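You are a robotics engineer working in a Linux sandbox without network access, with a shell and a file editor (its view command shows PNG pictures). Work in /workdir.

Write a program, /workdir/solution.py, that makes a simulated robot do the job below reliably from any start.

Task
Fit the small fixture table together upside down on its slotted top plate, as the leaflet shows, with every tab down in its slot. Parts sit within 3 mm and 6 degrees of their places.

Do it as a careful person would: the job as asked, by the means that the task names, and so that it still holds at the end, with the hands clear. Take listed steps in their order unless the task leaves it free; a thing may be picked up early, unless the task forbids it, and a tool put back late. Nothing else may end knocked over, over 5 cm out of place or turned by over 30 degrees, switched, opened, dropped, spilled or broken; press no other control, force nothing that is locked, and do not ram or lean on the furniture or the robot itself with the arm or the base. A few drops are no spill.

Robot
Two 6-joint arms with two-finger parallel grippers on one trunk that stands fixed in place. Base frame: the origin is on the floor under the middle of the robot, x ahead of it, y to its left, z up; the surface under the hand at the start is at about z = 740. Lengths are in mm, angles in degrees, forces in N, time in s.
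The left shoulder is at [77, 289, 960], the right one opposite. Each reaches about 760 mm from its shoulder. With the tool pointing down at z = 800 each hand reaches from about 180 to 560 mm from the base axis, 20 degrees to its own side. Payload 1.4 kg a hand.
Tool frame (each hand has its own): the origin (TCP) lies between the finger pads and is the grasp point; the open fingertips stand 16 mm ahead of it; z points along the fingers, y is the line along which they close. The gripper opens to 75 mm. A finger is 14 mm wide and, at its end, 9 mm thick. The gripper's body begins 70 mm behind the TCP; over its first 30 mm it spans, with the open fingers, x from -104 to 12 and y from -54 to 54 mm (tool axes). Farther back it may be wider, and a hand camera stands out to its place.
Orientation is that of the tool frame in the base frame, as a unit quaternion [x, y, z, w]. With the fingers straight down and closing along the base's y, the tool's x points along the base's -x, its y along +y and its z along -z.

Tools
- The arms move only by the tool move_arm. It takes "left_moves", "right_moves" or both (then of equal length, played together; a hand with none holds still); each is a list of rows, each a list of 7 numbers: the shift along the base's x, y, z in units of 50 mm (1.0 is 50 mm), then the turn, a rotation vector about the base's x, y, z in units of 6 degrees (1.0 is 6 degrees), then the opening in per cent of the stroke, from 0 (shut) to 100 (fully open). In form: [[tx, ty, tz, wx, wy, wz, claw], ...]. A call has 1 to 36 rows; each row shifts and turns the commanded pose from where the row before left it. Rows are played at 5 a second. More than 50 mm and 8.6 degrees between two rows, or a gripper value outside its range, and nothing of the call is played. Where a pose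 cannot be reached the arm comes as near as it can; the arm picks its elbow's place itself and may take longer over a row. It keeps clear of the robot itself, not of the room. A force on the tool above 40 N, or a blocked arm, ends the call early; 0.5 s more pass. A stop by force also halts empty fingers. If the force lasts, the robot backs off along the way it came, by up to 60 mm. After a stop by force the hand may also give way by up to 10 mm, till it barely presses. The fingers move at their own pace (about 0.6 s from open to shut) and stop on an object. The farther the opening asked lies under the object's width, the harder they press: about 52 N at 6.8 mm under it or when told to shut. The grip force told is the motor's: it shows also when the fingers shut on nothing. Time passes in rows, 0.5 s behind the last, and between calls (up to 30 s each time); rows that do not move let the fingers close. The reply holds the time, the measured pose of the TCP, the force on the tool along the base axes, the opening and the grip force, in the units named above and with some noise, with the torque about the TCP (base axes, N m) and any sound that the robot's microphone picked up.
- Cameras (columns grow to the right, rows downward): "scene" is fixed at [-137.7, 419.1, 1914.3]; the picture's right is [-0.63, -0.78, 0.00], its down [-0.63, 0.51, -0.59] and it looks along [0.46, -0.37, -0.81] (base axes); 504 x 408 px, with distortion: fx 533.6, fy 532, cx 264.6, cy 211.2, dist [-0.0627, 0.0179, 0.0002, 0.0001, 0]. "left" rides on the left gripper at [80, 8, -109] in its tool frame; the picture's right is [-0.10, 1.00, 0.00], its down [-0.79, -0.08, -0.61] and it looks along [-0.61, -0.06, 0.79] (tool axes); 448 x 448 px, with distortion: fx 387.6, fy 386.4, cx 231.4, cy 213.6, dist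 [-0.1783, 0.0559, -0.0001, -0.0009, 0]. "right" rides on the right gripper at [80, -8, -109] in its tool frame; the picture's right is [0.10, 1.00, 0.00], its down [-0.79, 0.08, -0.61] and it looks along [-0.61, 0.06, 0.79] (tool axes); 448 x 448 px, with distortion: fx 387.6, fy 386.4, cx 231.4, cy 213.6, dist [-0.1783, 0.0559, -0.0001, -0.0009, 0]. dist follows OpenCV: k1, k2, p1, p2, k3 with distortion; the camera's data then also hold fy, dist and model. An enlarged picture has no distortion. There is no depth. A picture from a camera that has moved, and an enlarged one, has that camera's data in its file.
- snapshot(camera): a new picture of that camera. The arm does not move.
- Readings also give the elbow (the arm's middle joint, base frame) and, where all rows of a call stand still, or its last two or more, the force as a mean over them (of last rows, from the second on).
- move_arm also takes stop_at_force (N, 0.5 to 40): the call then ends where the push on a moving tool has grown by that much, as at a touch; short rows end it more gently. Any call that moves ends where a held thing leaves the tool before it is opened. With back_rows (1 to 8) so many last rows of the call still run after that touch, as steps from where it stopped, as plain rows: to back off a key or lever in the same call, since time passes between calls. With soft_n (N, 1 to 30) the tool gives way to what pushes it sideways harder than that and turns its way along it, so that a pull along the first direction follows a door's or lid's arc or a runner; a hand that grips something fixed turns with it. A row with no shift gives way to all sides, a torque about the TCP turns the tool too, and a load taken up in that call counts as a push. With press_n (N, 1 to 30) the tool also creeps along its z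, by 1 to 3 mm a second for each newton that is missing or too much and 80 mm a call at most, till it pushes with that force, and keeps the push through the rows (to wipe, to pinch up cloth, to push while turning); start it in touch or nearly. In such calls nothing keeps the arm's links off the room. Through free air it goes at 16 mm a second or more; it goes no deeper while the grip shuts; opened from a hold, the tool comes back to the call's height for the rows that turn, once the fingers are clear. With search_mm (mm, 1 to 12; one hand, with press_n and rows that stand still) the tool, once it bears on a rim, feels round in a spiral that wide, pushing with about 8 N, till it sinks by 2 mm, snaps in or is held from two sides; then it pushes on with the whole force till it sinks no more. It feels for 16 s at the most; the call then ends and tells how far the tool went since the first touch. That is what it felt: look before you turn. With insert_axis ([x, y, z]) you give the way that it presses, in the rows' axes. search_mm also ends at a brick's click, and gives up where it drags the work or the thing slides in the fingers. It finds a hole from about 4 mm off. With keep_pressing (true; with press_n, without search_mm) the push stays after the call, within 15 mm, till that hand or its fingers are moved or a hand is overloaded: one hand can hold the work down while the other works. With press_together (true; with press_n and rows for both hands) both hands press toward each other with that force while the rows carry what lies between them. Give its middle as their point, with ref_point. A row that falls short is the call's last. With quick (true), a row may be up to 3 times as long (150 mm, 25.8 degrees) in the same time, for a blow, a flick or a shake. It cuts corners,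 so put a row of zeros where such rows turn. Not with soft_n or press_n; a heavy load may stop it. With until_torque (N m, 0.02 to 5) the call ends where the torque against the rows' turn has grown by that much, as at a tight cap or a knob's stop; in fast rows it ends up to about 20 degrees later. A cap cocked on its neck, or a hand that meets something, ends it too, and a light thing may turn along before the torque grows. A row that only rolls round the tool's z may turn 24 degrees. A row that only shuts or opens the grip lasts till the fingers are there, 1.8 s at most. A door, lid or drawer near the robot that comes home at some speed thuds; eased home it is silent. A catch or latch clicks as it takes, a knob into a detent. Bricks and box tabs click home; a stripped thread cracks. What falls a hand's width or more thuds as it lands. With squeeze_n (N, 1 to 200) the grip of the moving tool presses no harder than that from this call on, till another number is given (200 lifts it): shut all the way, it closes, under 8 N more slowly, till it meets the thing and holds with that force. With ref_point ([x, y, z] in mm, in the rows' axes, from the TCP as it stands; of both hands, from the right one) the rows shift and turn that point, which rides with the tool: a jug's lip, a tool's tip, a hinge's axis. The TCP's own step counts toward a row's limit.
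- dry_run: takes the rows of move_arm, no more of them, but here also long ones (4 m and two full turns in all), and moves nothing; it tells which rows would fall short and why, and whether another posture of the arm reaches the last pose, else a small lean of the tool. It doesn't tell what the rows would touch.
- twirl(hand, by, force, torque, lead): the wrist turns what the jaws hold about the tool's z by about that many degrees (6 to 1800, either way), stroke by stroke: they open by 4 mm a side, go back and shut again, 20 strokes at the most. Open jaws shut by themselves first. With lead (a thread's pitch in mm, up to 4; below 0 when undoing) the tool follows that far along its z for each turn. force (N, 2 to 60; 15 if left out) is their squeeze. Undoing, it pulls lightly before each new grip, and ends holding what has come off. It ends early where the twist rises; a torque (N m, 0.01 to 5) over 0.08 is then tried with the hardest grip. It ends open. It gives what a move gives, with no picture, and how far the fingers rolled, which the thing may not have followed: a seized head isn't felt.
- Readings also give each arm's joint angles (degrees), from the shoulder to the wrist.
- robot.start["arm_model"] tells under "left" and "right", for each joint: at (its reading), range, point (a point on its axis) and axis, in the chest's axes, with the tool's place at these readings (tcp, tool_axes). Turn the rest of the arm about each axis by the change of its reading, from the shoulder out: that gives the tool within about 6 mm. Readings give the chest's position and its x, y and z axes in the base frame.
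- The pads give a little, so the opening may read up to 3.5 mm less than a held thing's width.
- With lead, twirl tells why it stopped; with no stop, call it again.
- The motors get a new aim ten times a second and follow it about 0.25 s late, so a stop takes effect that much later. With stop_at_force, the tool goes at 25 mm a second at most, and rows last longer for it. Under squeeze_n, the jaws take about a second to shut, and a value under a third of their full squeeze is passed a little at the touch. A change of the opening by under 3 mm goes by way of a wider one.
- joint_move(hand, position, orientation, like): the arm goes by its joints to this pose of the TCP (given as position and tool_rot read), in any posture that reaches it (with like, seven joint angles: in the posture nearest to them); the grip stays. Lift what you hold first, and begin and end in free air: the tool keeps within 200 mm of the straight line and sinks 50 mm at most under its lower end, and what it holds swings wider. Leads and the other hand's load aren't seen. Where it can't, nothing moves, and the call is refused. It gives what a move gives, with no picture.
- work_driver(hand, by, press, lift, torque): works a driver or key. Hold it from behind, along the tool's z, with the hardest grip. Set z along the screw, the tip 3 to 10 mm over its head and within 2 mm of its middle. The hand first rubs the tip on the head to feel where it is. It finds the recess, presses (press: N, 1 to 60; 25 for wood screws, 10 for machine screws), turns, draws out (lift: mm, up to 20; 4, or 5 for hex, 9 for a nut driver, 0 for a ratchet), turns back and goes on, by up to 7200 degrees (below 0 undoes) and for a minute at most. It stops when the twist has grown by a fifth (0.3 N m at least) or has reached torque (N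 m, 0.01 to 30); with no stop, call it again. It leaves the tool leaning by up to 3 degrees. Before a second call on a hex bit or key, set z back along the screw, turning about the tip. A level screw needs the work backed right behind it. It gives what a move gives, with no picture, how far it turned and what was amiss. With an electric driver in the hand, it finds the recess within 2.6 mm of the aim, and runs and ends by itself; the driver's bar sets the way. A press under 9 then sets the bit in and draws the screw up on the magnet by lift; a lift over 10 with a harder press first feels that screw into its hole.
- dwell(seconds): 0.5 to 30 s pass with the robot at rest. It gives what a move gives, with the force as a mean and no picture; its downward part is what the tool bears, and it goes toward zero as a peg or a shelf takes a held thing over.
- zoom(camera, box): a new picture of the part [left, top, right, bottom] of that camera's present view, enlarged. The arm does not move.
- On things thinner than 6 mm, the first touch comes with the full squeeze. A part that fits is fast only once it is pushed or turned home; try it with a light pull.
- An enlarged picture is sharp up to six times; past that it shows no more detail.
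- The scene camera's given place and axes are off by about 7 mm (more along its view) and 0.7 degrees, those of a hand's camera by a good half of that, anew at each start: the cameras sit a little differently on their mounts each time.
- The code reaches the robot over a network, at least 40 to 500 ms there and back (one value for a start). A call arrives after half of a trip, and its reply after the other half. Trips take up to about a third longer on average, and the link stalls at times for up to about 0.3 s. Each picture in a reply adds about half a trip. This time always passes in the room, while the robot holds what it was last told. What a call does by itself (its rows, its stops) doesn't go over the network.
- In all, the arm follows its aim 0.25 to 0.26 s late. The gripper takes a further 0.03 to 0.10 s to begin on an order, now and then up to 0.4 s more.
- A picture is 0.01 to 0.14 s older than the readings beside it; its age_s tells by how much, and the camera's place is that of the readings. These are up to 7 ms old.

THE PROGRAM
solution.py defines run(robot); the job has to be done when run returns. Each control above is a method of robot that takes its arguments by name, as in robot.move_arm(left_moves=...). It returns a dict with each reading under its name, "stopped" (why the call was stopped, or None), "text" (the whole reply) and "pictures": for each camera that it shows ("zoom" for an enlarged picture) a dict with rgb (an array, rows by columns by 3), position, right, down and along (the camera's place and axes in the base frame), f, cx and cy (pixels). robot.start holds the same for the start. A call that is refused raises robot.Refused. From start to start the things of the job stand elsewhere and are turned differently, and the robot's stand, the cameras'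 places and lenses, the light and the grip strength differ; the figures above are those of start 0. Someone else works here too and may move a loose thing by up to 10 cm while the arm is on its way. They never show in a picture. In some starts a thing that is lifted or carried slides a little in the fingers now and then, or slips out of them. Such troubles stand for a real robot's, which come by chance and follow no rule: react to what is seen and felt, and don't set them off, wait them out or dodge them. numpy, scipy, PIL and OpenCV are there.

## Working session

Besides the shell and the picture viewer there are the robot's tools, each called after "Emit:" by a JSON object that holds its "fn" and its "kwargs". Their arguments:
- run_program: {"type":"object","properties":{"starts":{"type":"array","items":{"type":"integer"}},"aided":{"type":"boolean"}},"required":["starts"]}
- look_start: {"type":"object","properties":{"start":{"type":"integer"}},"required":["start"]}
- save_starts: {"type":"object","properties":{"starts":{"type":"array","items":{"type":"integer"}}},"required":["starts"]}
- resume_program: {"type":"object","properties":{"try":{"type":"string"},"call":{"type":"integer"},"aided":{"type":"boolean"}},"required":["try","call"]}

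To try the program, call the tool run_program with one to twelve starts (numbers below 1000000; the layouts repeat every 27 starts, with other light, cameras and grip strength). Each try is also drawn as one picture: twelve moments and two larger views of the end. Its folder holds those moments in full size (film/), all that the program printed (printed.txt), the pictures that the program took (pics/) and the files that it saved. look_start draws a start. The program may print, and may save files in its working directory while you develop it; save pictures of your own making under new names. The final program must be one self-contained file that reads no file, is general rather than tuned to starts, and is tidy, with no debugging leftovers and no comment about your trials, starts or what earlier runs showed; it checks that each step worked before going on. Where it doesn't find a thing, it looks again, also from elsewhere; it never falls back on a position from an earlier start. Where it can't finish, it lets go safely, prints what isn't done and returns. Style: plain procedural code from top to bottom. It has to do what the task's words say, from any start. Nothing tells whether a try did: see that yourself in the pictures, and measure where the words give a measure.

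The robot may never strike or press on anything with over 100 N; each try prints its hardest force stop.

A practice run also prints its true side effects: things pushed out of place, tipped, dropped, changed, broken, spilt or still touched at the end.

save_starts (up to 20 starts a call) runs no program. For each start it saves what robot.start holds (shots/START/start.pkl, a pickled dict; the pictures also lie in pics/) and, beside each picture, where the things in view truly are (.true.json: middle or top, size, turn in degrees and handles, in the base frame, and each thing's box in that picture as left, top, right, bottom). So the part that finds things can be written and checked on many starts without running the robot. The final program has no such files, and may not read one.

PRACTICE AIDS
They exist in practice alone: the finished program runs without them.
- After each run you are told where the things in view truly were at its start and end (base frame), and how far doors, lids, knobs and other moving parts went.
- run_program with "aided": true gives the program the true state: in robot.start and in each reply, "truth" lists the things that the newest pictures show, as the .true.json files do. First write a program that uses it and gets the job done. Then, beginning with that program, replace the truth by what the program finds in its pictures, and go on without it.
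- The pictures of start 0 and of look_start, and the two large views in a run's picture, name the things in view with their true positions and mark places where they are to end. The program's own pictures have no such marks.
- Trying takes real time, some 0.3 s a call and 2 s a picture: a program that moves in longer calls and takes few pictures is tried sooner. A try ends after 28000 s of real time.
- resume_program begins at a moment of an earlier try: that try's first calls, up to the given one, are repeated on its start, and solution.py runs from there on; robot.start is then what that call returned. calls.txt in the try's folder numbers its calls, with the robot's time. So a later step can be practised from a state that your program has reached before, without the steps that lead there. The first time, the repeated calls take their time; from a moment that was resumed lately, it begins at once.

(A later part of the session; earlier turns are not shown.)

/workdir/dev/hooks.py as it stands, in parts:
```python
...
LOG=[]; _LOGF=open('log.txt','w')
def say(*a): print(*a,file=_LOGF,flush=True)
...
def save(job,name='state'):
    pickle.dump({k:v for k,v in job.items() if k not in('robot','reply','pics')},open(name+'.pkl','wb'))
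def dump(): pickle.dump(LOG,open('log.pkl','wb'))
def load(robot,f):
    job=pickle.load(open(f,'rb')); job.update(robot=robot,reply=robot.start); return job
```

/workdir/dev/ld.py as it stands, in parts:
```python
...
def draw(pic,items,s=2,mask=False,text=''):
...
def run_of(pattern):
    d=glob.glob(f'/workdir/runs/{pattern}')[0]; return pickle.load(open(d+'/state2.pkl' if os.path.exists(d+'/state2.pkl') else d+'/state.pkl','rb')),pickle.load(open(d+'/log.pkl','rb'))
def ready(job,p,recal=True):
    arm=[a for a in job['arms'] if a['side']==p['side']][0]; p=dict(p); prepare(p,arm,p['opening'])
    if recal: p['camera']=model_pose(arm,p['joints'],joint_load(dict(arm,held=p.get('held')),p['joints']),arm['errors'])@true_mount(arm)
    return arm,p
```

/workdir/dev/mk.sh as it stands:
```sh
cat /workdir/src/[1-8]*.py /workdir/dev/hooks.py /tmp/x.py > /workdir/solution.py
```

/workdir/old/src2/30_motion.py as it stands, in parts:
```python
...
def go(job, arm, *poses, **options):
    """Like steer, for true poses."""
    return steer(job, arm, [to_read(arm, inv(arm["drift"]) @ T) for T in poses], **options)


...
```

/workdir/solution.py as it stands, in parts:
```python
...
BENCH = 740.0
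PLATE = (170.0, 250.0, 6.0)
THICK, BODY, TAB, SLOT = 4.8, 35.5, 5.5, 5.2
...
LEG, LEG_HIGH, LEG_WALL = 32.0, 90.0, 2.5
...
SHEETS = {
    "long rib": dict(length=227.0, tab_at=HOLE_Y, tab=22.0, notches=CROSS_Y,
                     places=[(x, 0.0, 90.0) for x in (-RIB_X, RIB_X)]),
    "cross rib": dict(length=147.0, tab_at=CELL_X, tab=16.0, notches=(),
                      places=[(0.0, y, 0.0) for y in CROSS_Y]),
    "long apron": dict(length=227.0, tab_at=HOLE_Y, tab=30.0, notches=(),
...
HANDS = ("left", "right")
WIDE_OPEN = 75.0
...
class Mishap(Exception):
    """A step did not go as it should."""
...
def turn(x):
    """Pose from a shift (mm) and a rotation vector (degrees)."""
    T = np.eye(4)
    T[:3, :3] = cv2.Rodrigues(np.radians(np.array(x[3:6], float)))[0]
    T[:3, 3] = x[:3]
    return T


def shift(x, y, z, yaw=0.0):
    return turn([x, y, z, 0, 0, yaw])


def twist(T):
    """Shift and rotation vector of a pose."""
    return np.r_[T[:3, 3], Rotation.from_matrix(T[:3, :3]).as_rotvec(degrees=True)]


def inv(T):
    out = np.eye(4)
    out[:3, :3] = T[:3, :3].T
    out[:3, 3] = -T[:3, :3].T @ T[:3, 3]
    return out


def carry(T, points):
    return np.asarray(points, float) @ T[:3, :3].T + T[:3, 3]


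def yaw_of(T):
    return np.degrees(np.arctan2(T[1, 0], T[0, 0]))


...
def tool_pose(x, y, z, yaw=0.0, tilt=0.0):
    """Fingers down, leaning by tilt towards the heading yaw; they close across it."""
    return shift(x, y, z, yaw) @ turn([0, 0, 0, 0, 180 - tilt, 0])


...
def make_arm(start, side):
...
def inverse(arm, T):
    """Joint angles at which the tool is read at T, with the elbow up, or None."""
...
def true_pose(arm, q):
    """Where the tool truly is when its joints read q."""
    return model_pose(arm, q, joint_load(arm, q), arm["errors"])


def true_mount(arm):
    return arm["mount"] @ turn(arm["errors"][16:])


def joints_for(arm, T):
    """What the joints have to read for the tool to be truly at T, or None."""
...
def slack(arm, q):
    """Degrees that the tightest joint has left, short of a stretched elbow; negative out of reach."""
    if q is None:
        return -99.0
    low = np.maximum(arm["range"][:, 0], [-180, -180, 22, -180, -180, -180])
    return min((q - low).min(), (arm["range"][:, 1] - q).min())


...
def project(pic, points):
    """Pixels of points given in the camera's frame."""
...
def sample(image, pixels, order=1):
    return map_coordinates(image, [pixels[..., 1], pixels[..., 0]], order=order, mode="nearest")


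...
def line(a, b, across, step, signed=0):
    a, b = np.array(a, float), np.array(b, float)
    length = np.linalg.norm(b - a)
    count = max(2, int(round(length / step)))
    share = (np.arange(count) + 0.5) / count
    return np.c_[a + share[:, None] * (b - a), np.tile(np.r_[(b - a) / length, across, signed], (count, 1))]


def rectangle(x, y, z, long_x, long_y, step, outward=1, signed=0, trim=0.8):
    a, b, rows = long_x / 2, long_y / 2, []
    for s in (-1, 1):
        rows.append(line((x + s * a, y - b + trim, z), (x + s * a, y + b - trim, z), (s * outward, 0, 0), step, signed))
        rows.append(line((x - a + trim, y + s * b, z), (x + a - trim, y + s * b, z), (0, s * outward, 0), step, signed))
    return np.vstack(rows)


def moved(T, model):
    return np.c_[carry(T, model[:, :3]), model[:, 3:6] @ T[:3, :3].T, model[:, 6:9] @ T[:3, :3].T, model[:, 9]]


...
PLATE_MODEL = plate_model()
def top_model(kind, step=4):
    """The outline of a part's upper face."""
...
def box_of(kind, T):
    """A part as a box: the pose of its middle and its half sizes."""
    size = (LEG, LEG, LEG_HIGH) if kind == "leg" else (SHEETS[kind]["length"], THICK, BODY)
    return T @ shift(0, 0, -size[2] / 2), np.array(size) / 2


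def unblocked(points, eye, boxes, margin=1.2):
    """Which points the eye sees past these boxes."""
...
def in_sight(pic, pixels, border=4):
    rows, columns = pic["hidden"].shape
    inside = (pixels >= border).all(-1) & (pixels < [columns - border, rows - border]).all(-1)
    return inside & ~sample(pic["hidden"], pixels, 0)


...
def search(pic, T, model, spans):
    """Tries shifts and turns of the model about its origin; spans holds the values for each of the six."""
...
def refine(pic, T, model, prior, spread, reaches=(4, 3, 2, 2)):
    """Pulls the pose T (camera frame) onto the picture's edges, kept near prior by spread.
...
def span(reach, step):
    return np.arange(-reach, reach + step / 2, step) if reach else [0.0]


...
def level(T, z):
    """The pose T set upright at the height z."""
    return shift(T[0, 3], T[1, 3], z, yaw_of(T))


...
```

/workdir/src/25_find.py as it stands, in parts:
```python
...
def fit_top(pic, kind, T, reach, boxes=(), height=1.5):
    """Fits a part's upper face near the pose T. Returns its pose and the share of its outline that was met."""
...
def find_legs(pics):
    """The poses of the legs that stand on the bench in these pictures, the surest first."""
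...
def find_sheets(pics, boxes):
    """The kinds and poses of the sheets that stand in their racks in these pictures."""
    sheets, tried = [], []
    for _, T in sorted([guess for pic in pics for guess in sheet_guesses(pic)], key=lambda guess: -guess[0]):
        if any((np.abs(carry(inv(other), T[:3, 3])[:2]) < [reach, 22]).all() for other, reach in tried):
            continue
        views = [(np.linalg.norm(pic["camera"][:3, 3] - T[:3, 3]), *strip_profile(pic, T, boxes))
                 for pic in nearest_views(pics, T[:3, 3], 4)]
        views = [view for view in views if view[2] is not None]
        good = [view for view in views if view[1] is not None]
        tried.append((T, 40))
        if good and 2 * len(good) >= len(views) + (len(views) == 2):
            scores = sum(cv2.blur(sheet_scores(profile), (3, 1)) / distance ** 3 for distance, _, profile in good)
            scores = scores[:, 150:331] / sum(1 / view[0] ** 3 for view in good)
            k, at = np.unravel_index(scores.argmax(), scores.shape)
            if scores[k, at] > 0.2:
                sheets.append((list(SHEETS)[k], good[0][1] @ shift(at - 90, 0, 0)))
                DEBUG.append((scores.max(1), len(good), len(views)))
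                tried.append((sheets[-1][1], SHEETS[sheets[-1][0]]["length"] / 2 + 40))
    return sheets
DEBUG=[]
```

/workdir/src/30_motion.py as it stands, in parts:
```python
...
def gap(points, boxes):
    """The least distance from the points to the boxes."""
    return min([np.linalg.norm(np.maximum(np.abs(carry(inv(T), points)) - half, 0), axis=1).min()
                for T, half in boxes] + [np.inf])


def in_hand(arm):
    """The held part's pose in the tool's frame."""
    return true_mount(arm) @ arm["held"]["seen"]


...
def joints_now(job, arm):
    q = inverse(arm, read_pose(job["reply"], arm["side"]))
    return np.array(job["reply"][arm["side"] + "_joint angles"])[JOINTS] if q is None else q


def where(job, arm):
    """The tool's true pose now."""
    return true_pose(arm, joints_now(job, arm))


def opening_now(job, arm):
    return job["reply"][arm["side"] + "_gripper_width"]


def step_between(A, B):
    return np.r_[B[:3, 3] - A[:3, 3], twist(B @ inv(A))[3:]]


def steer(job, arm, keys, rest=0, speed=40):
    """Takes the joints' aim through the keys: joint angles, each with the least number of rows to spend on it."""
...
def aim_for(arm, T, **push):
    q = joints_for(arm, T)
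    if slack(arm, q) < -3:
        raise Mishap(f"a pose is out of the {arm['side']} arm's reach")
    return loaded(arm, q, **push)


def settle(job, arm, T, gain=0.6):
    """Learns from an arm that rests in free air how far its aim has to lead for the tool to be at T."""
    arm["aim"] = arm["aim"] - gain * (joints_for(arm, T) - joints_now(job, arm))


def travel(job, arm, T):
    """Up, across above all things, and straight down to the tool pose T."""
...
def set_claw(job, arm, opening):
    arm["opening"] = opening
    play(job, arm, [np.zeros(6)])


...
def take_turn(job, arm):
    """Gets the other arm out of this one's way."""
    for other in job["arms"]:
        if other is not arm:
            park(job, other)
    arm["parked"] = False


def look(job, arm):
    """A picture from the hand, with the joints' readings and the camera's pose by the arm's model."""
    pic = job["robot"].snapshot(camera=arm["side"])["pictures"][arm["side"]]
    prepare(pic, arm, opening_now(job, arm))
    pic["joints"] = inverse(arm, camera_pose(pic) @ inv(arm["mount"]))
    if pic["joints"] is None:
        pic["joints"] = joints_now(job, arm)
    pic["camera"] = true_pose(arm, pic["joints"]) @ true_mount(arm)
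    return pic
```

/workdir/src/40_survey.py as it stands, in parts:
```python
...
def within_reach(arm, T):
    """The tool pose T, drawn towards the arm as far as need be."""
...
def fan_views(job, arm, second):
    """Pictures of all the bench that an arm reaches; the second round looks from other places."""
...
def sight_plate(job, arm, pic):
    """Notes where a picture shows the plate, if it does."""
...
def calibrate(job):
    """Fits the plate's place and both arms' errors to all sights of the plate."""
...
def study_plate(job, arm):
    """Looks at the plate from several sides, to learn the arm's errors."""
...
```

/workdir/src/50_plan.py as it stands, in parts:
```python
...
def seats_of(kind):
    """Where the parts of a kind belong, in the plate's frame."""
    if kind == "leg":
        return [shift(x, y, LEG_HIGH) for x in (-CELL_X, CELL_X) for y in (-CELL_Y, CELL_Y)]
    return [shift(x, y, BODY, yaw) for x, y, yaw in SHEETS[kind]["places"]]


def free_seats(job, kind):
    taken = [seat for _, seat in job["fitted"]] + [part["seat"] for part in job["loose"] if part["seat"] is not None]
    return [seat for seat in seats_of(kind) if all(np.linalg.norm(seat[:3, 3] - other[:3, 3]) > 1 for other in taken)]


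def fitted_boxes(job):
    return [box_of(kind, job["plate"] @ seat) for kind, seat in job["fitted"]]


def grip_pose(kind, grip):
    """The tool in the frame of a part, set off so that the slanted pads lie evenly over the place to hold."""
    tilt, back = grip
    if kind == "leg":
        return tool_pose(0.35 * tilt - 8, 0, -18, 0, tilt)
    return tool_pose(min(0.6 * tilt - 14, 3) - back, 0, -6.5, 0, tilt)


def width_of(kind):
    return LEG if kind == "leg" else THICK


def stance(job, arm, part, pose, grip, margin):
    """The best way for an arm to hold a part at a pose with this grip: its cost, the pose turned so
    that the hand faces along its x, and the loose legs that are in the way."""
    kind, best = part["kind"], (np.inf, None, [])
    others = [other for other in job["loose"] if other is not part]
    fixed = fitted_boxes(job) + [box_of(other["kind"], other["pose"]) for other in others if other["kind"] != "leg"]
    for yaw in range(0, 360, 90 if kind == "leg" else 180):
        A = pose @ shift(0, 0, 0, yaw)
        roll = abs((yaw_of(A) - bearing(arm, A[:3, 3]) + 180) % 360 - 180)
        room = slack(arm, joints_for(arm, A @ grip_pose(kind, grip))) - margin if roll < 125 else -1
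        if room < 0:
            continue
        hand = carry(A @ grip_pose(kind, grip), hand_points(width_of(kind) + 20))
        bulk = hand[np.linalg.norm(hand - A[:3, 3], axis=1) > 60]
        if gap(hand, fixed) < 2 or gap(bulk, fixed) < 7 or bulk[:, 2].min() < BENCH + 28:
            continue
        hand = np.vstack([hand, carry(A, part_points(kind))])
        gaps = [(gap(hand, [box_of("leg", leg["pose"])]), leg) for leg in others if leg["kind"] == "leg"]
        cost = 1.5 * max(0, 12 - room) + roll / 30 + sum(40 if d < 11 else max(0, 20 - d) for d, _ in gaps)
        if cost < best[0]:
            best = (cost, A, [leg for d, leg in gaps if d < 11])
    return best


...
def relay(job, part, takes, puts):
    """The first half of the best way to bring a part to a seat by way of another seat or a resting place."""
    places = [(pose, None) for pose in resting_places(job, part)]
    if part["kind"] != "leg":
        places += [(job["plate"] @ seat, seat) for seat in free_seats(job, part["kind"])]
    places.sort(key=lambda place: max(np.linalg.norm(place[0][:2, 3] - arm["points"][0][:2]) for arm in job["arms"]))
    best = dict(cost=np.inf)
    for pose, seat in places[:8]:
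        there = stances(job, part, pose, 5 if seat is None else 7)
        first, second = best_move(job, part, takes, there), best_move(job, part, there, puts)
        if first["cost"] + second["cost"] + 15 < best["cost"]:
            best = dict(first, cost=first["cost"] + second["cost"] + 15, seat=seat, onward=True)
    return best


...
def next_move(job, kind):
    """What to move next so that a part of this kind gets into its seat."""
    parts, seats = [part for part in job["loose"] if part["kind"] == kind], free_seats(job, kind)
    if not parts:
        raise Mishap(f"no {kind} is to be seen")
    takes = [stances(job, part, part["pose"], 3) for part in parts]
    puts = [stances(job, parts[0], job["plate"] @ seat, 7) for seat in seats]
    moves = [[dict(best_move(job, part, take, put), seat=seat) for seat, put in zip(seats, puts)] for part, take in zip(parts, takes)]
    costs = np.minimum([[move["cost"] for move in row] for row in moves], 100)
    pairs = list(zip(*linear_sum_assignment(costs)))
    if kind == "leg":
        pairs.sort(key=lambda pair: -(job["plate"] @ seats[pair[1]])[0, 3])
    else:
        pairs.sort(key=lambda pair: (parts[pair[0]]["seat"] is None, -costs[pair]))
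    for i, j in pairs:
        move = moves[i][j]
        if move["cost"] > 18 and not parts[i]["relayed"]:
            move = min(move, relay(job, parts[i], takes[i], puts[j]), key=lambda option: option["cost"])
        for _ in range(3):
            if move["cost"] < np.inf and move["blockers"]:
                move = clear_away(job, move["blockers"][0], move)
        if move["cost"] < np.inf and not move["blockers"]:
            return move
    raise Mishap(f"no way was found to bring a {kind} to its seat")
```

```bash
cd /workdir && python3 - <<'E'
s=open('src/50_plan.py').read()
s=s.replace('sum(40 if d < 11 else max(0, 20 - d) for d, _ in gaps)','sum(14 if d < 11 else max(0, 20 - d) for d, _ in gaps)').replace('second["cost"] + 15','second["cost"] + 22').replace('move["cost"] > 18 and','move["cost"] > 24 and')
open('src/50_plan.py','w').write(s)

s=open('src/40_survey.py').read()
s+='''

def bare_spots(job, pics):
    """Places on the bench around which some picture shows nothing but the bench's own colour."""
    step = 8
    cells = np.mgrid[150:720:step, -640:640:step].transpose(1, 2, 0)
    points = np.dstack([cells, np.full(cells.shape[:2], BENCH)])
    around = np.abs(carry(inv(job["plate"]), points)[..., :2]) - np.array(PLATE[:2]) / 2
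    around = (around.max(2) > 12) & (around.max(2) < 60)
    bare = np.zeros(cells.shape[:2], bool)
    for side in HANDS:
        views = []
        for pic in [pic for pic in pics if pic["side"] == side]:
            pixels = project(pic, carry(inv(pic["camera"]), points))
            red, green, blue = (np.log(sample(colour, pixels)) for colour in pic["colours"])
            views.append((np.dstack([red - green, blue - green, green / 7]), in_sight(pic, pixels)))
        known = np.vstack([tints[seen & around] for tints, seen in views] + [np.zeros((0, 3))])
        for tints, seen in views if len(known) else []:
            bare |= seen & (np.abs(tints - np.median(known, 0)) < 0.045).all(2)
    disc = cv2.getStructuringElement(cv2.MORPH_ELLIPSE, (11, 11))
    bare = cv2.erode(bare.astype(np.uint8), disc, borderValue=0) > 0
    return cells[::3, ::3][bare[::3, ::3]].astype(float)


def take_stock(job, pics):
    """Lists the loose parts that these pictures show; True if none is missing."""
    fitted = fitted_boxes(job)
    placed = [part for part in job["loose"] if part["seat"] is not None]
    legs = [("leg", T) for T in find_legs(pics)]
    found = legs + find_sheets(pics, [box_of(*leg) for leg in legs] + fitted)
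    found = [(kind, T) for kind, T in found if gap([T[:3, 3] * [1, 1, 0] + [0, 0, BENCH]], [(job["plate"], np.array(PLATE) / 2)]) > 12]
    job["loose"], complete = placed, True
    for kinds in (["leg"], ["long rib", "long apron"], ["cross rib", "short apron"]):
        wanted = sum(len(free_seats(job, kind)) for kind in kinds)
        parts = [dict(kind=kind, pose=T, seat=None, relayed=False) for kind, T in found if kind in kinds][:wanted]
        job["loose"] = job["loose"] + parts
        complete &= len(parts) == wanted
    for part in job["loose"]:
        if part["kind"] != "leg" and part["seat"] is None and all(
                gap([part["pose"][:3, 3]], [box_of("long rib", groove)]) > 15 for groove in job["grooves"]):
            job["grooves"].append(part["pose"])
    job["bare"] = bare_spots(job, pics)
    return complete


def survey(job):
    """Finds the plate and the loose parts, and on the first time the arms' errors."""
    pics = []
    for second in (False, True):
        for arm in sorted(job["arms"], key=lambda arm: arm["parked"]):
            views = fan_views(job, arm, second)
            pics += views
            if len(arm["sights"]) < 5:
                for pic in views:
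                    sight_plate(job, arm, pic)
                if job["plate"] is not None:
                    calibrate(job)
                    study_plate(job, arm)
        if all(len(arm["sights"]) >= 5 for arm in job["arms"]):
            for pic in pics:
                arm = job["arms"][HANDS.index(pic["side"])]
                pic["camera"] = true_pose(arm, pic["joints"]) @ true_mount(arm)
            if take_stock(job, pics) or second:
                return
    raise Mishap("the plate was not found")


def see_plate(job, arm):
    """Takes a picture and sets the plate, with what stands in it, where this arm now sees it."""
    pic = look(job, arm)
    eye, job["plate"] = pic["camera"][:3, 3], level(job["plate"], BENCH + PLATE[2])
    boxes = fitted_boxes(job) + [box_of(part["kind"], part["pose"]) for part in job["loose"]]
    if arm["held"]:
        boxes.append(box_of(arm["held"]["kind"], pic["camera"] @ arm["held"]["seen"]))
    model = moved(job["plate"], PLATE_MODEL)
    rows = [model[unblocked(model[:, :3], eye, boxes, 2.5)]]
    for i, (kind, seat) in enumerate(job["fitted"]):
        if kind == "cross rib" or kind == "long rib" and len(job["fitted"]) > 2:
            top = moved(job["plate"] @ seat, top_model(kind, 6))
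            rows.append(top[unblocked(top[:, :3], eye, boxes[:i] + boxes[i + 1:], -0.3) & unblocked(top[:, :3] + [0, 0, 3], eye, boxes, 2)])
    pivot = shift(*(pic["camera"] @ inv(true_mount(arm)))[:2, 3], BENCH + 25)
    model, prior = moved(inv(pivot), np.vstack(rows)), inv(pic["camera"]) @ pivot
    model = model[in_sight(pic, project(pic, carry(prior, model[:, :3])), -60)]
    for reach, turned in ((5, 0), (20, 6)):
        spans = [span(reach, 1 + reach // 20)] * 2 + [span(2, 2), [0], [0], span(turned, 1.5)]
        seen, share, count, doubt = refine(pic, search(pic, prior, model[::2], spans), model, prior,
                                           [reach, reach, 2, 0.25, 0.25, 0.5 + turned])
        if share > 0.6 and count > 40:
            job["plate"] = pic["camera"] @ seen @ inv(pivot) @ job["plate"]
            NOTE(job, "plate", pic, seen, model, "%.2f %d" % (share, count), twist(inv(prior) @ seen), doubt[:3])
            return pic
        NOTE(job, "plate?", pic, seen, model, "%.2f %d" % (share, count), twist(inv(prior) @ seen), doubt[:3])
    raise Mishap("the plate is not where it was")
'''
open('src/40_survey.py','w').write(s)
s=open('src/30_motion.py').read()
s=s.replace('''    pic["joints"] = inverse(arm, camera''','''    pic["side"], pic["joints"] = arm["side"], inverse(arm, camera''')
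open('src/30_motion.py','w').write(s)
s=open('src/25_find.py').read()
s=s.replace("                DEBUG.append((scores.max(1), len(good), len(views)))\n","                DEBUG.append((scores.max(1), len(good), len(views)))\n")
open('src/25_find.py','w').write(s)
E
cat > src/60_pick.py <<'E'


# ---------------------------------------------------------------- taking and letting go
def face(pose, like, kind):
    """The pose of a part, turned by its symmetry to head as nearly as it can like another."""
    part = 90 if kind == "leg" else 180
    return pose @ shift(0, 0, 0, part * round((yaw_of(like) - yaw_of(pose)) / part))


def go_to_view(job, arm, kind, pose):
    """Brings the open hand to where its camera sees the whole top of a part at this pose."""
    back, up = (35, 75) if kind == "leg" else (SHEETS[kind]["length"] / 2 - 12, 95)
    arm["opening"] = WIDE_OPEN
    for farther, tilt in ((0, 10), (30, 16), (65, 22), (100, 28)):
        T = level(pose, pose[2, 3]) @ tool_pose(-back - farther, 0, up, 0, tilt)
        if slack(arm, joints_for(arm, T)) > 4:
            return travel(job, arm, T)
    T = within_reach(arm, level(pose, pose[2, 3]) @ tool_pose(-back, 0, up, 0, 18))
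    if T is None:
        raise Mishap(f"the {arm['side']} arm can't get a view of a {kind}")
    return travel(job, arm, T)


def inspect(job, arm, part, expected):
    """Looks at a loose part from close by. Returns its pose, or None if it is of another kind than was thought."""
    kind = part["kind"]
    go_to_view(job, arm, kind, expected)
    others = [box_of(other["kind"], other["pose"]) for other in job["loose"] if other is not part] + fitted_boxes(job)
    if part["seat"] is not None:
        pic = see_plate(job, arm)
        return face(job["plate"] @ part["seat"], expected, kind)
    pic = look(job, arm)
    found = [("leg", T) for T in find_legs([pic])] if kind == "leg" else find_sheets([pic], others)
    found = [(what, face(T, expected, kind)) for what, T in found
             if (np.abs(carry(inv(expected), T[:3, 3])[:2]) < (40 if kind == "leg" else [30, 15])).all()]
    if not found:
        raise Mishap(f"a {kind} is not where it was seen")
    part["kind"], pose = min(found, key=lambda find: np.linalg.norm(find[1][:3, 3] - expected[:3, 3]))
    fit, share = fit_top(pic, part["kind"], pose, 3, others)
    part["pose"] = fit if share > 0.5 else pose
    NOTE(job, "inspect", pic, inv(pic["camera"]) @ part["pose"], top_model(part["kind"]), part["kind"], "%.2f" % share, twist(inv(expected) @ pose), twist(inv(pose) @ part["pose"]), DEBUG[-1:] and [d[0] for d in DEBUG if 0])
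    return part["pose"] if part["kind"] == kind and np.abs(twist(inv(expected) @ pose)[[0, 1, 5]]).max() < 12 else None


def held_model(kind):
    """The edges by which a part is seen in the hand."""
    if kind != "leg":
        return top_model(kind, 3)
    edge, low = LEG / 2, -LEG_HIGH
    return np.vstack([top_model(kind), line((-edge, -12, low), (-edge, 12, low), (0, 0, -1), 2)])


def see_held(job, arm, pic):
    """Corrects, from a picture, where the held part sits before the camera."""
    held, model = arm["held"], held_model(arm["held"]["kind"])
    pic = dict(pic, hidden=np.arange(448)[:, None] + np.zeros(448) > 345)
    if held["kind"] == "leg":
        spans, spread = [span(3, 0.5), span(1, 0.5), span(10, 0.5), [0], [0], [0]], [2, 1, 5, 0.2, 1, 0.3]
    else:
        spans, spread = [[0], span(1.5, 0.25), [0], [0], [0], span(0.5, 0.5)], [0.1, 1, 0.1, 0.1, 0.1, 0.4]
    seen, share, count, _ = refine(pic, search(pic, held["seen"], model, spans), model, held["seen"], spread, (3, 2, 2))
    NOTE(job, "held", pic, seen, model, "%.2f %d" % (share, count), twist(inv(held["seen"]) @ seen))
    if share > 0.4:
        held["seen"] = seen


def holds(job, arm, kind):
    return width_of(kind) - 4 < opening_now(job, arm) < width_of(kind) + 2.5


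def pick(job, move):
    """Takes the move's part in the hand; False if a close look has shown that the plan must change."""
    arm, part = move["arm"], move["part"]
    kind, grip = part["kind"], grip_pose(part["kind"], move["grip"])
    take_turn(job, arm)
    pose = inspect(job, arm, part, move["source"])
    if pose is None:
        return False
    arm["opening"] = width_of(kind) + 20
    T = pose @ grip
    travel(job, arm, shift(0, 0, 44 if kind == "leg" else 32) @ T)
    steer(job, arm, [(aim_for(arm, shift(0, 0, 30) @ T), 2), (aim_for(arm, shift(0, 0, 2) @ T), 4)], rest=1)
    NOTE(job, "above", None, None, None, twist(inv(shift(*T[:3, 3]) @ level(pose, 0) @ shift(*-pose[:2, 3], 0)) ) * 0 + step_between(T, where(job, arm)))
    if np.abs(step_between(T, where(job, arm))[:3]).max() > 9:
        raise Mishap(f"the fingers did not get down over a {kind}")
    settle(job, arm, shift(0, 0, 2) @ T)
    steer(job, arm, [(aim_for(arm, T), 1)])
    set_claw(job, arm, 0.0)
    if not holds(job, arm, kind):
        raise Mishap(f"the fingers closed on no {kind}")
    pic = look(job, arm)
    off = twist(grip @ inv(pic["camera"] @ inv(true_mount(arm))) @ pose)
    NOTE(job, "grasp", None, None, None, off, opening_now(job, arm))
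    arm["held"] = dict(kind=kind, part=part, seen=inv(grip @ true_mount(arm)) @ turn(off * [1, 0, 1, 0, 1, 0]), source=pose)
    see_held(job, arm, pic)
    job["loose"] = [other for other in job["loose"] if other is not part]
    return True


def let_go(job, arm):
    """Takes the load off the joints, opens the fingers a little and lifts the hand clear."""
    kind, arm["held"] = arm["held"]["kind"], None
    q = joints_now(job, arm)
    T = true_pose(arm, q)
    steer(job, arm, [(q, 2)])
    set_claw(job, arm, width_of(kind) + 12)
    steer(job, arm, [(aim_for(arm, shift(0, 0, height) @ T), 2) for height in (12, 26, 40)])
E
cat > src/70_fit.py <<'E'


# ---------------------------------------------------------------- fitting
# A held part is steered by its foot, the middle of its lower edge, relative to where the foot is to end:
# along x, across y, up z, and the turns about these: lean, pitch and yaw.
def foot_of(kind):
    return shift(0, 0, -LEG_HIGH if kind == "leg" else -BODY - TAB)


def tool_for(arm, goal, offset):
    foot = foot_of(arm["held"]["kind"])
    return goal @ foot @ turn(offset) @ inv(foot) @ inv(in_hand(arm))


def offset_now(job, arm, goal):
    foot = foot_of(arm["held"]["kind"])
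    return twist(inv(goal @ foot) @ where(job, arm) @ in_hand(arm) @ foot)


def feel(job, arm, goal, *steps):
    """Moves the held part's foot by steps of (offset, push along x, y, z and torque about z, rows).

    Returns the offset at which it has come to rest."""
    at = foot_of(arm["held"]["kind"])[:3, 3]
    steer(job, arm, [(aim_for(arm, tool_for(arm, goal, offset), force=goal[:3, :3] @ push[:3], at=at,
                              torque=(0, 0, push[3])), rows) for offset, push, rows in steps])
    NOTE(job, "  feel", None, None, None, np.array(steps[-1][0], float), "->", offset_now(job, arm, goal))
    if not holds(job, arm, arm["held"]["kind"]):
        raise Mishap(f"a {arm['held']['kind']} has slipped out of the fingers")
    return offset_now(job, arm, goal)


FREE = (0, 0, 0, 0)


def hover(job, arm, goal, offset):
    """Brings the held part to rest at an offset in free air, and takes out what the arm lags."""
    feel(job, arm, goal, (offset, FREE, 3), (offset, FREE, 1))
    settle(job, arm, tool_for(arm, goal, offset))


def wiggle(job, arm, goal, at, strength, lean=1.0):
    """Presses the held part down while pushing it to all sides in turn; at is where it rests."""
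    steps = []
    for i in range(12):
        c, s, slow = np.cos(np.pi * i / 3), np.sin(np.pi * i / 3), np.sin(np.pi * i / 6)
        offset = (0, 0, max(at[2] - 4 - i, 0), lean * np.cos(np.pi * i / 6), lean * slow * 0.6, 0)
        steps.append((offset, (strength * c, strength * s, -1.5 - strength, 0.08 * strength * slow), 1))
    return feel(job, arm, goal, *steps, (steps[-1][0][:3] + (0, 0, 0), (0, 0, -2 - strength, 0), 2))


def is_down(kind, at):
    """Whether a part at this offset has both tabs, or its foot, all the way down."""
    reach = 0 if kind == "leg" else SHEETS[kind]["tab_at"]
    return at[2] + reach * abs(np.sin(np.radians(at[4]))) < 1.8 and at[2] > -5 and np.abs(at[:2]).max() < 5


def slide_into_slots(job, arm, goal, attempt):
    """Lands a sheet askew beside its slots and drags it till first the low tab drops in and then the other."""
    kind, held = arm["held"]["kind"], arm["held"]
    sheet, end = SHEETS[kind], (1, -1, -1, 1)[attempt % 4]
    pitch, turning = end * (2.2 if kind.startswith("long") else 3.5), 0.1 + sheet["tab_at"] / 260
    if kind == "long rib":
        way = np.sign(goal[:2, 1] @ (goal[:2, 3] - arm["points"][0][:2])) * (-1) ** attempt
        start = np.array([-3.5 * end, -3.5 * way, 16, -3.5 * way, pitch, 0])
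        hover(job, arm, goal, start + [0, 0, 3, 0, 0, 0])
        at = feel(job, arm, goal, (start, FREE, 1), (start - [0, 0, 9, 0, 0, 0], (0, 0, -3, 0), 5))
    else:
        way = np.sign(goal[:2, 1] @ (goal[:2, 3] - job["plate"][:2, 3]))
        start = np.array([-3.5 * end, 0, 16, -3.5 * way, pitch, 0])
        hover(job, arm, goal, start + [0, 6 * way, 6, 0, 0, 0])
        at = feel(job, arm, goal, (start + [0, 0, 4, 0, 0, 0], (0, -1.2 * way, 0, 0), 4),
                  (start - [0, 0, 9, 0, 0, 0], (0, -1.2 * way, -3, 0), 5))
    landing = TAB - 0.6 + (sheet["tab_at"] + sheet["tab"] / 2) * abs(np.sin(np.radians(at[4])))
    if landing + 2 < at[2] < landing + 16:
        held["seen"] = held["seen"] @ shift(0, 0, landing - at[2])
        return False
    x, y = start[:2] - np.clip(at[:2] - start[:2], -3, 3) * [1, kind == "long rib"] - start[:2]
    lean = -3.5 * way
    at = feel(job, arm, goal, ((x - 3.5 * end, y + 4 * way, 5, lean, pitch, 0), (0, 0.5 * way, -3, 0), 7),
              ((x + 2 * end, y + 3 * way, 3, 0.7 * lean, pitch, 0), (end, 0.5 * way, -4, 0), 6))
    swing = 0.6 * lean if kind == "long rib" else 0
    at = feel(job, arm, goal, ((0, 0, 2, -swing / 2, 0.7 * pitch, 0), (0, 0, -4, 0), 3),
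              ((0, 0, 1, -swing, -0.5 * end, 0), (0, 0, -4, 0), 3),
              ((0, 0, 1, -swing, -0.5 * end, 0), (0, -1.5 * way, -4, turning * end * way), 6))
    if not is_down(kind, at):
        at = feel(job, arm, goal, ((0, 0, 1, 0.6 * lean, 0, 0), (0, 1.5 * way, -4, -turning * end * way), 8))
    at = feel(job, arm, goal, ((0, 0, 0, 0, 0, 0), (0, 0, -6, 0), 4))
    for strength in (2.0, 2.6):
        if not is_down(kind, at) and at[2] < 6:
            at = wiggle(job, arm, goal, at, strength, 2)
    return is_down(kind, at)


def sink(job, arm, goal, at):
    """Works a part that has found its way in all the way down; False if it stays stuck."""
    kind, strength = arm["held"]["kind"], 1.5
    for _ in range(9):
        if is_down(kind, at) or strength > 3.6:
            break
        before, at = at, wiggle(job, arm, goal, at, strength)
        strength += 0.5 * (at[2] > before[2] - 3)
    return is_down(kind, at) and is_down(kind, feel(job, arm, goal, ((0, 0, 0, 0, 0, 0), (0, 0, -6, 0), 3)))


def drop_into_notches(job, arm, goal, attempt):
    """Lowers a cross rib into the notches of the long ribs and on into its slots."""
    hover(job, arm, goal, (0, 0, BODY + 9, 0, 0, 0))
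    at = feel(job, arm, goal, ((0, 0, BODY + 6, 0, 0, 0), FREE, 1), ((0, 0, BODY - 6, 0, 0, 0), (0, 0, -2.5, 0), 6))
    return sink(job, arm, goal, at)


def drop_into_cell(job, arm, goal, attempt):
    """Dips one corner of a leg into its cell, pushes it into the cell's outer corner and stands it up."""
    sx, sy = np.sign(carry(inv(job["plate"]), goal[:3, 3])[:2] * [1, 1] @ (inv(goal) @ job["plate"])[:2, :2].T * 0
                     + (inv(goal) @ job["plate"])[:2, :2] @ np.sign(carry(inv(job["plate"]), goal[:3, 3])[:2]))
    sx, sy = (sx, sy) if attempt % 3 < 2 else (-sx, -sy)
    start = np.array([-3.5 * sx, -3.5 * sy, BODY + 10, -4 * sy, 4 * sx, 0])
    hover(job, arm, goal, start + [0, 0, 2, 0, 0, 0])
    feel(job, arm, goal, (start, FREE, 1), (start - [0, 0, 11, 0, 0, 0], (0, 0, -2.5, 0), 5))
    corner = np.array([2 * sx, 2 * sy, BODY - 3, -4 * sy, 4 * sx, 0])
    feel(job, arm, goal, (corner, (1.2 * sx, 1.2 * sy, -3, 0), 7))
    at = feel(job, arm, goal, (corner * [0.5, 0.5, 0.8, 0, 0, 0], (sx, sy, -3, 0), 5))
    return sink(job, arm, goal, at)


def fit_in(job, arm, seat, goal):
    """Brings the held part into a seat of the plate; goal is that seat as the hand is to face it."""
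    kind = arm["held"]["kind"]
    method = {"leg": drop_into_cell, "cross rib": drop_into_notches}.get(kind, slide_into_slots)
    outside = 6 * np.sign(goal[:2, 1] @ (goal[:2, 3] - job["plate"][:2, 3])) * kind.endswith("apron")
    above = (0, outside, BODY + 20, 0, 0, 0)
    travel(job, arm, tool_for(arm, goal, above))
    for attempt in range(6):
        see_held(job, arm, see_plate(job, arm))
        goal = face(job["plate"] @ seat, goal, kind)
        if method is slide_into_slots:
            feel(job, arm, goal, (above, FREE, 1))
        if method(job, arm, goal, attempt):
            return
        at = offset_now(job, arm, goal)
        feel(job, arm, goal, (at * [1, 1, 1, 0, 0, 0], FREE, 2), (at * [1, 1, 1, 0, 0, 0] + [0, 0, 12, 0, 0, 0], FREE, 3),
             (above, FREE, 5), (above, FREE, 1))
    raise Mishap(f"a {kind} does not go into its seat")


def set_down(job, arm, goal):
    """Stands the held part on the bench or in a groove of a rack."""
    kind = arm["held"]["kind"]
    travel(job, arm, tool_for(arm, goal, (0, 0, 20 if kind == "leg" else 32, 0, 0, 0)))
    if kind == "leg":
        feel(job, arm, goal, ((0, 0, 12, 0, 0, 0), FREE, 2), ((0, 0, 0, 0, 0, 0), (0, 0, -2.5, 0), 5))
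        return
    at = feel(job, arm, goal, ((0, 0, 24, 0, 0, 0), FREE, 2), ((0, 0, 8, 0, 0, 0), (0, 0, -2, 0), 6))
    for way in (1, -1, 1.6, -1.6):
        if at[2] > 10:
            at = feel(job, arm, goal, ((0, 3 * way, 11, -2 * way, 0, 0), (0, way, -2.5, 0), 6))
    at = feel(job, arm, goal, ((0, at[1], 0, 0, 0, 0), (0, 0, -3, 0), 4))
    if at[2] > 11:
        at = wiggle(job, arm, goal, at, 2)
    if at[2] > 11:
        raise Mishap(f"a {kind} does not go into a groove")
E
cat > src/80_run.py <<'E'


# ---------------------------------------------------------------- the job
def check_seated(job, arm, kind, seat, like):
    go_to_view(job, arm, kind, face(job["plate"] @ seat, like, kind))
    pic = see_plate(job, arm)
    return True


def carry_out(job, move):
    """Does one move: takes the part, brings it to its seat or resting place, and lets go."""
    arm, part, seat = move["arm"], move["part"], move["seat"]
    NOTE(job, "MOVE", None, None, None, part["kind"], arm["side"], move["grip"], move["source"][:2, 3], move["goal"][:2, 3], "seat" * (seat is not None), "onward" * move["onward"])
    if not pick(job, move):
        return
    if seat is None:
        set_down(job, arm, move["goal"])
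    else:
        fit_in(job, arm, seat, move["goal"])
    pose = where(job, arm) @ in_hand(arm)
    let_go(job, arm)
    if seat is None or move["onward"]:
        part.update(pose=level(pose, move["goal"][2, 3]), seat=seat, relayed=part["relayed"] or move["onward"])
        job["loose"].append(part)
    else:
        job["fitted"].append((part["kind"], seat))
        check_seated(job, arm, part["kind"], seat, move["goal"])


def assemble(job):
    for kind in [*SHEETS, "leg"]:
        while sum(what == kind for what, _ in job["fitted"]) < len(seats_of(kind)):
            carry_out(job, next_move(job, kind))


def new_job(robot):
    return dict(robot=robot, reply=robot.start, arms=[make_arm(robot.start, side) for side in HANDS],
                plate=None, loose=[], fitted=[], grooves=[], bare=[])
E
cat >> dev/hooks.py <<'E'
def NOTE(job,tag,pic,T,model,*a):
    say('%6.1f'%job['reply']['t'],tag,('#%d'%pic['n'] if pic else ''),*[np.round(x,1) if isinstance(x,np.ndarray) else x for x in a])
    if pic is not None: LOG[pic['n']].setdefault('marks',[]).append((tag,project(pic,carry(T,model[:,:3]))))
NCALL=[0]
class Counting:
    def __init__(s,r): s.r=r; s.start=r.start; s.Refused=r.Refused
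    def __getattr__(s,k):
        def f(**o): NCALL[0]+=1; return getattr(s.r,k)(**o)
        return f
_carry_out=carry_out
def carry_out(job,move):
    os.makedirs('states',exist_ok=True); save(job,'states/%d'%NCALL[0]); say('---- call',NCALL[0]); return _carry_out(job,move)
import os
E
cat >> dev/ld.py <<'E'
def NOTE(*a): pass
def show(run,ns,cols=4,s=1,name='a'):
    L=pickle.load(open(glob.glob(f'/workdir/runs/{run}')[0]+'/log.pkl','rb')); col={'plate':(0,255,255),'plate?':(255,0,255)}
    sheet([draw(L[n],[(px,col.get(t,(0,0,255))) for t,px in L[n].get('marks',[])],s,text=str(n)) for n in ns if n<len(L)],cols,name)
E
cat > /tmp/x.py <<'E'
def run(robot):
    job=new_job(Counting(robot))
    try:
        survey(job); say([(p['kind'],p['pose'][:2,3].round()) for p in job['loose']],len(job['bare']))
        assemble(job)
    except Mishap as m: print('MISHAP',m,job['reply']['t']); say('MISHAP',m)
    finally:
        save(job); dump()
E
sh dev/mk.sh; python3 -c "
import ast;ast.parse(open('/workdir/solution.py').read())"; cat > /tmp/t.py <<'E'
exec(open('/workdir/dev/ld.py').read())
ims=[]
for d in ('023_start0','023_start1','024_start38','024_start43'):
    job,L=run_of(d); pics=[ready(job,p)[1] for p in L if p['opening']<5]; B=bare_spots(job,pics)
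    im=np.zeros((600,1300,3),np.uint8)
    for x,y in B: cv2.circle(im,(int(650-y),int(750-x)),8,(0,255,0),-1)
    x,y=job['plate'][:2,3].astype(int); cv2.rectangle(im,(650-y-125,750-x-85),(650-y+125,750-x+85),(255,255,255),2); ims.append(cv2.resize(im,None,fx=.5,fy=.5))
sheet(ims,2)
E
python3 /tmp/t.py
```

```text
(no output)
```

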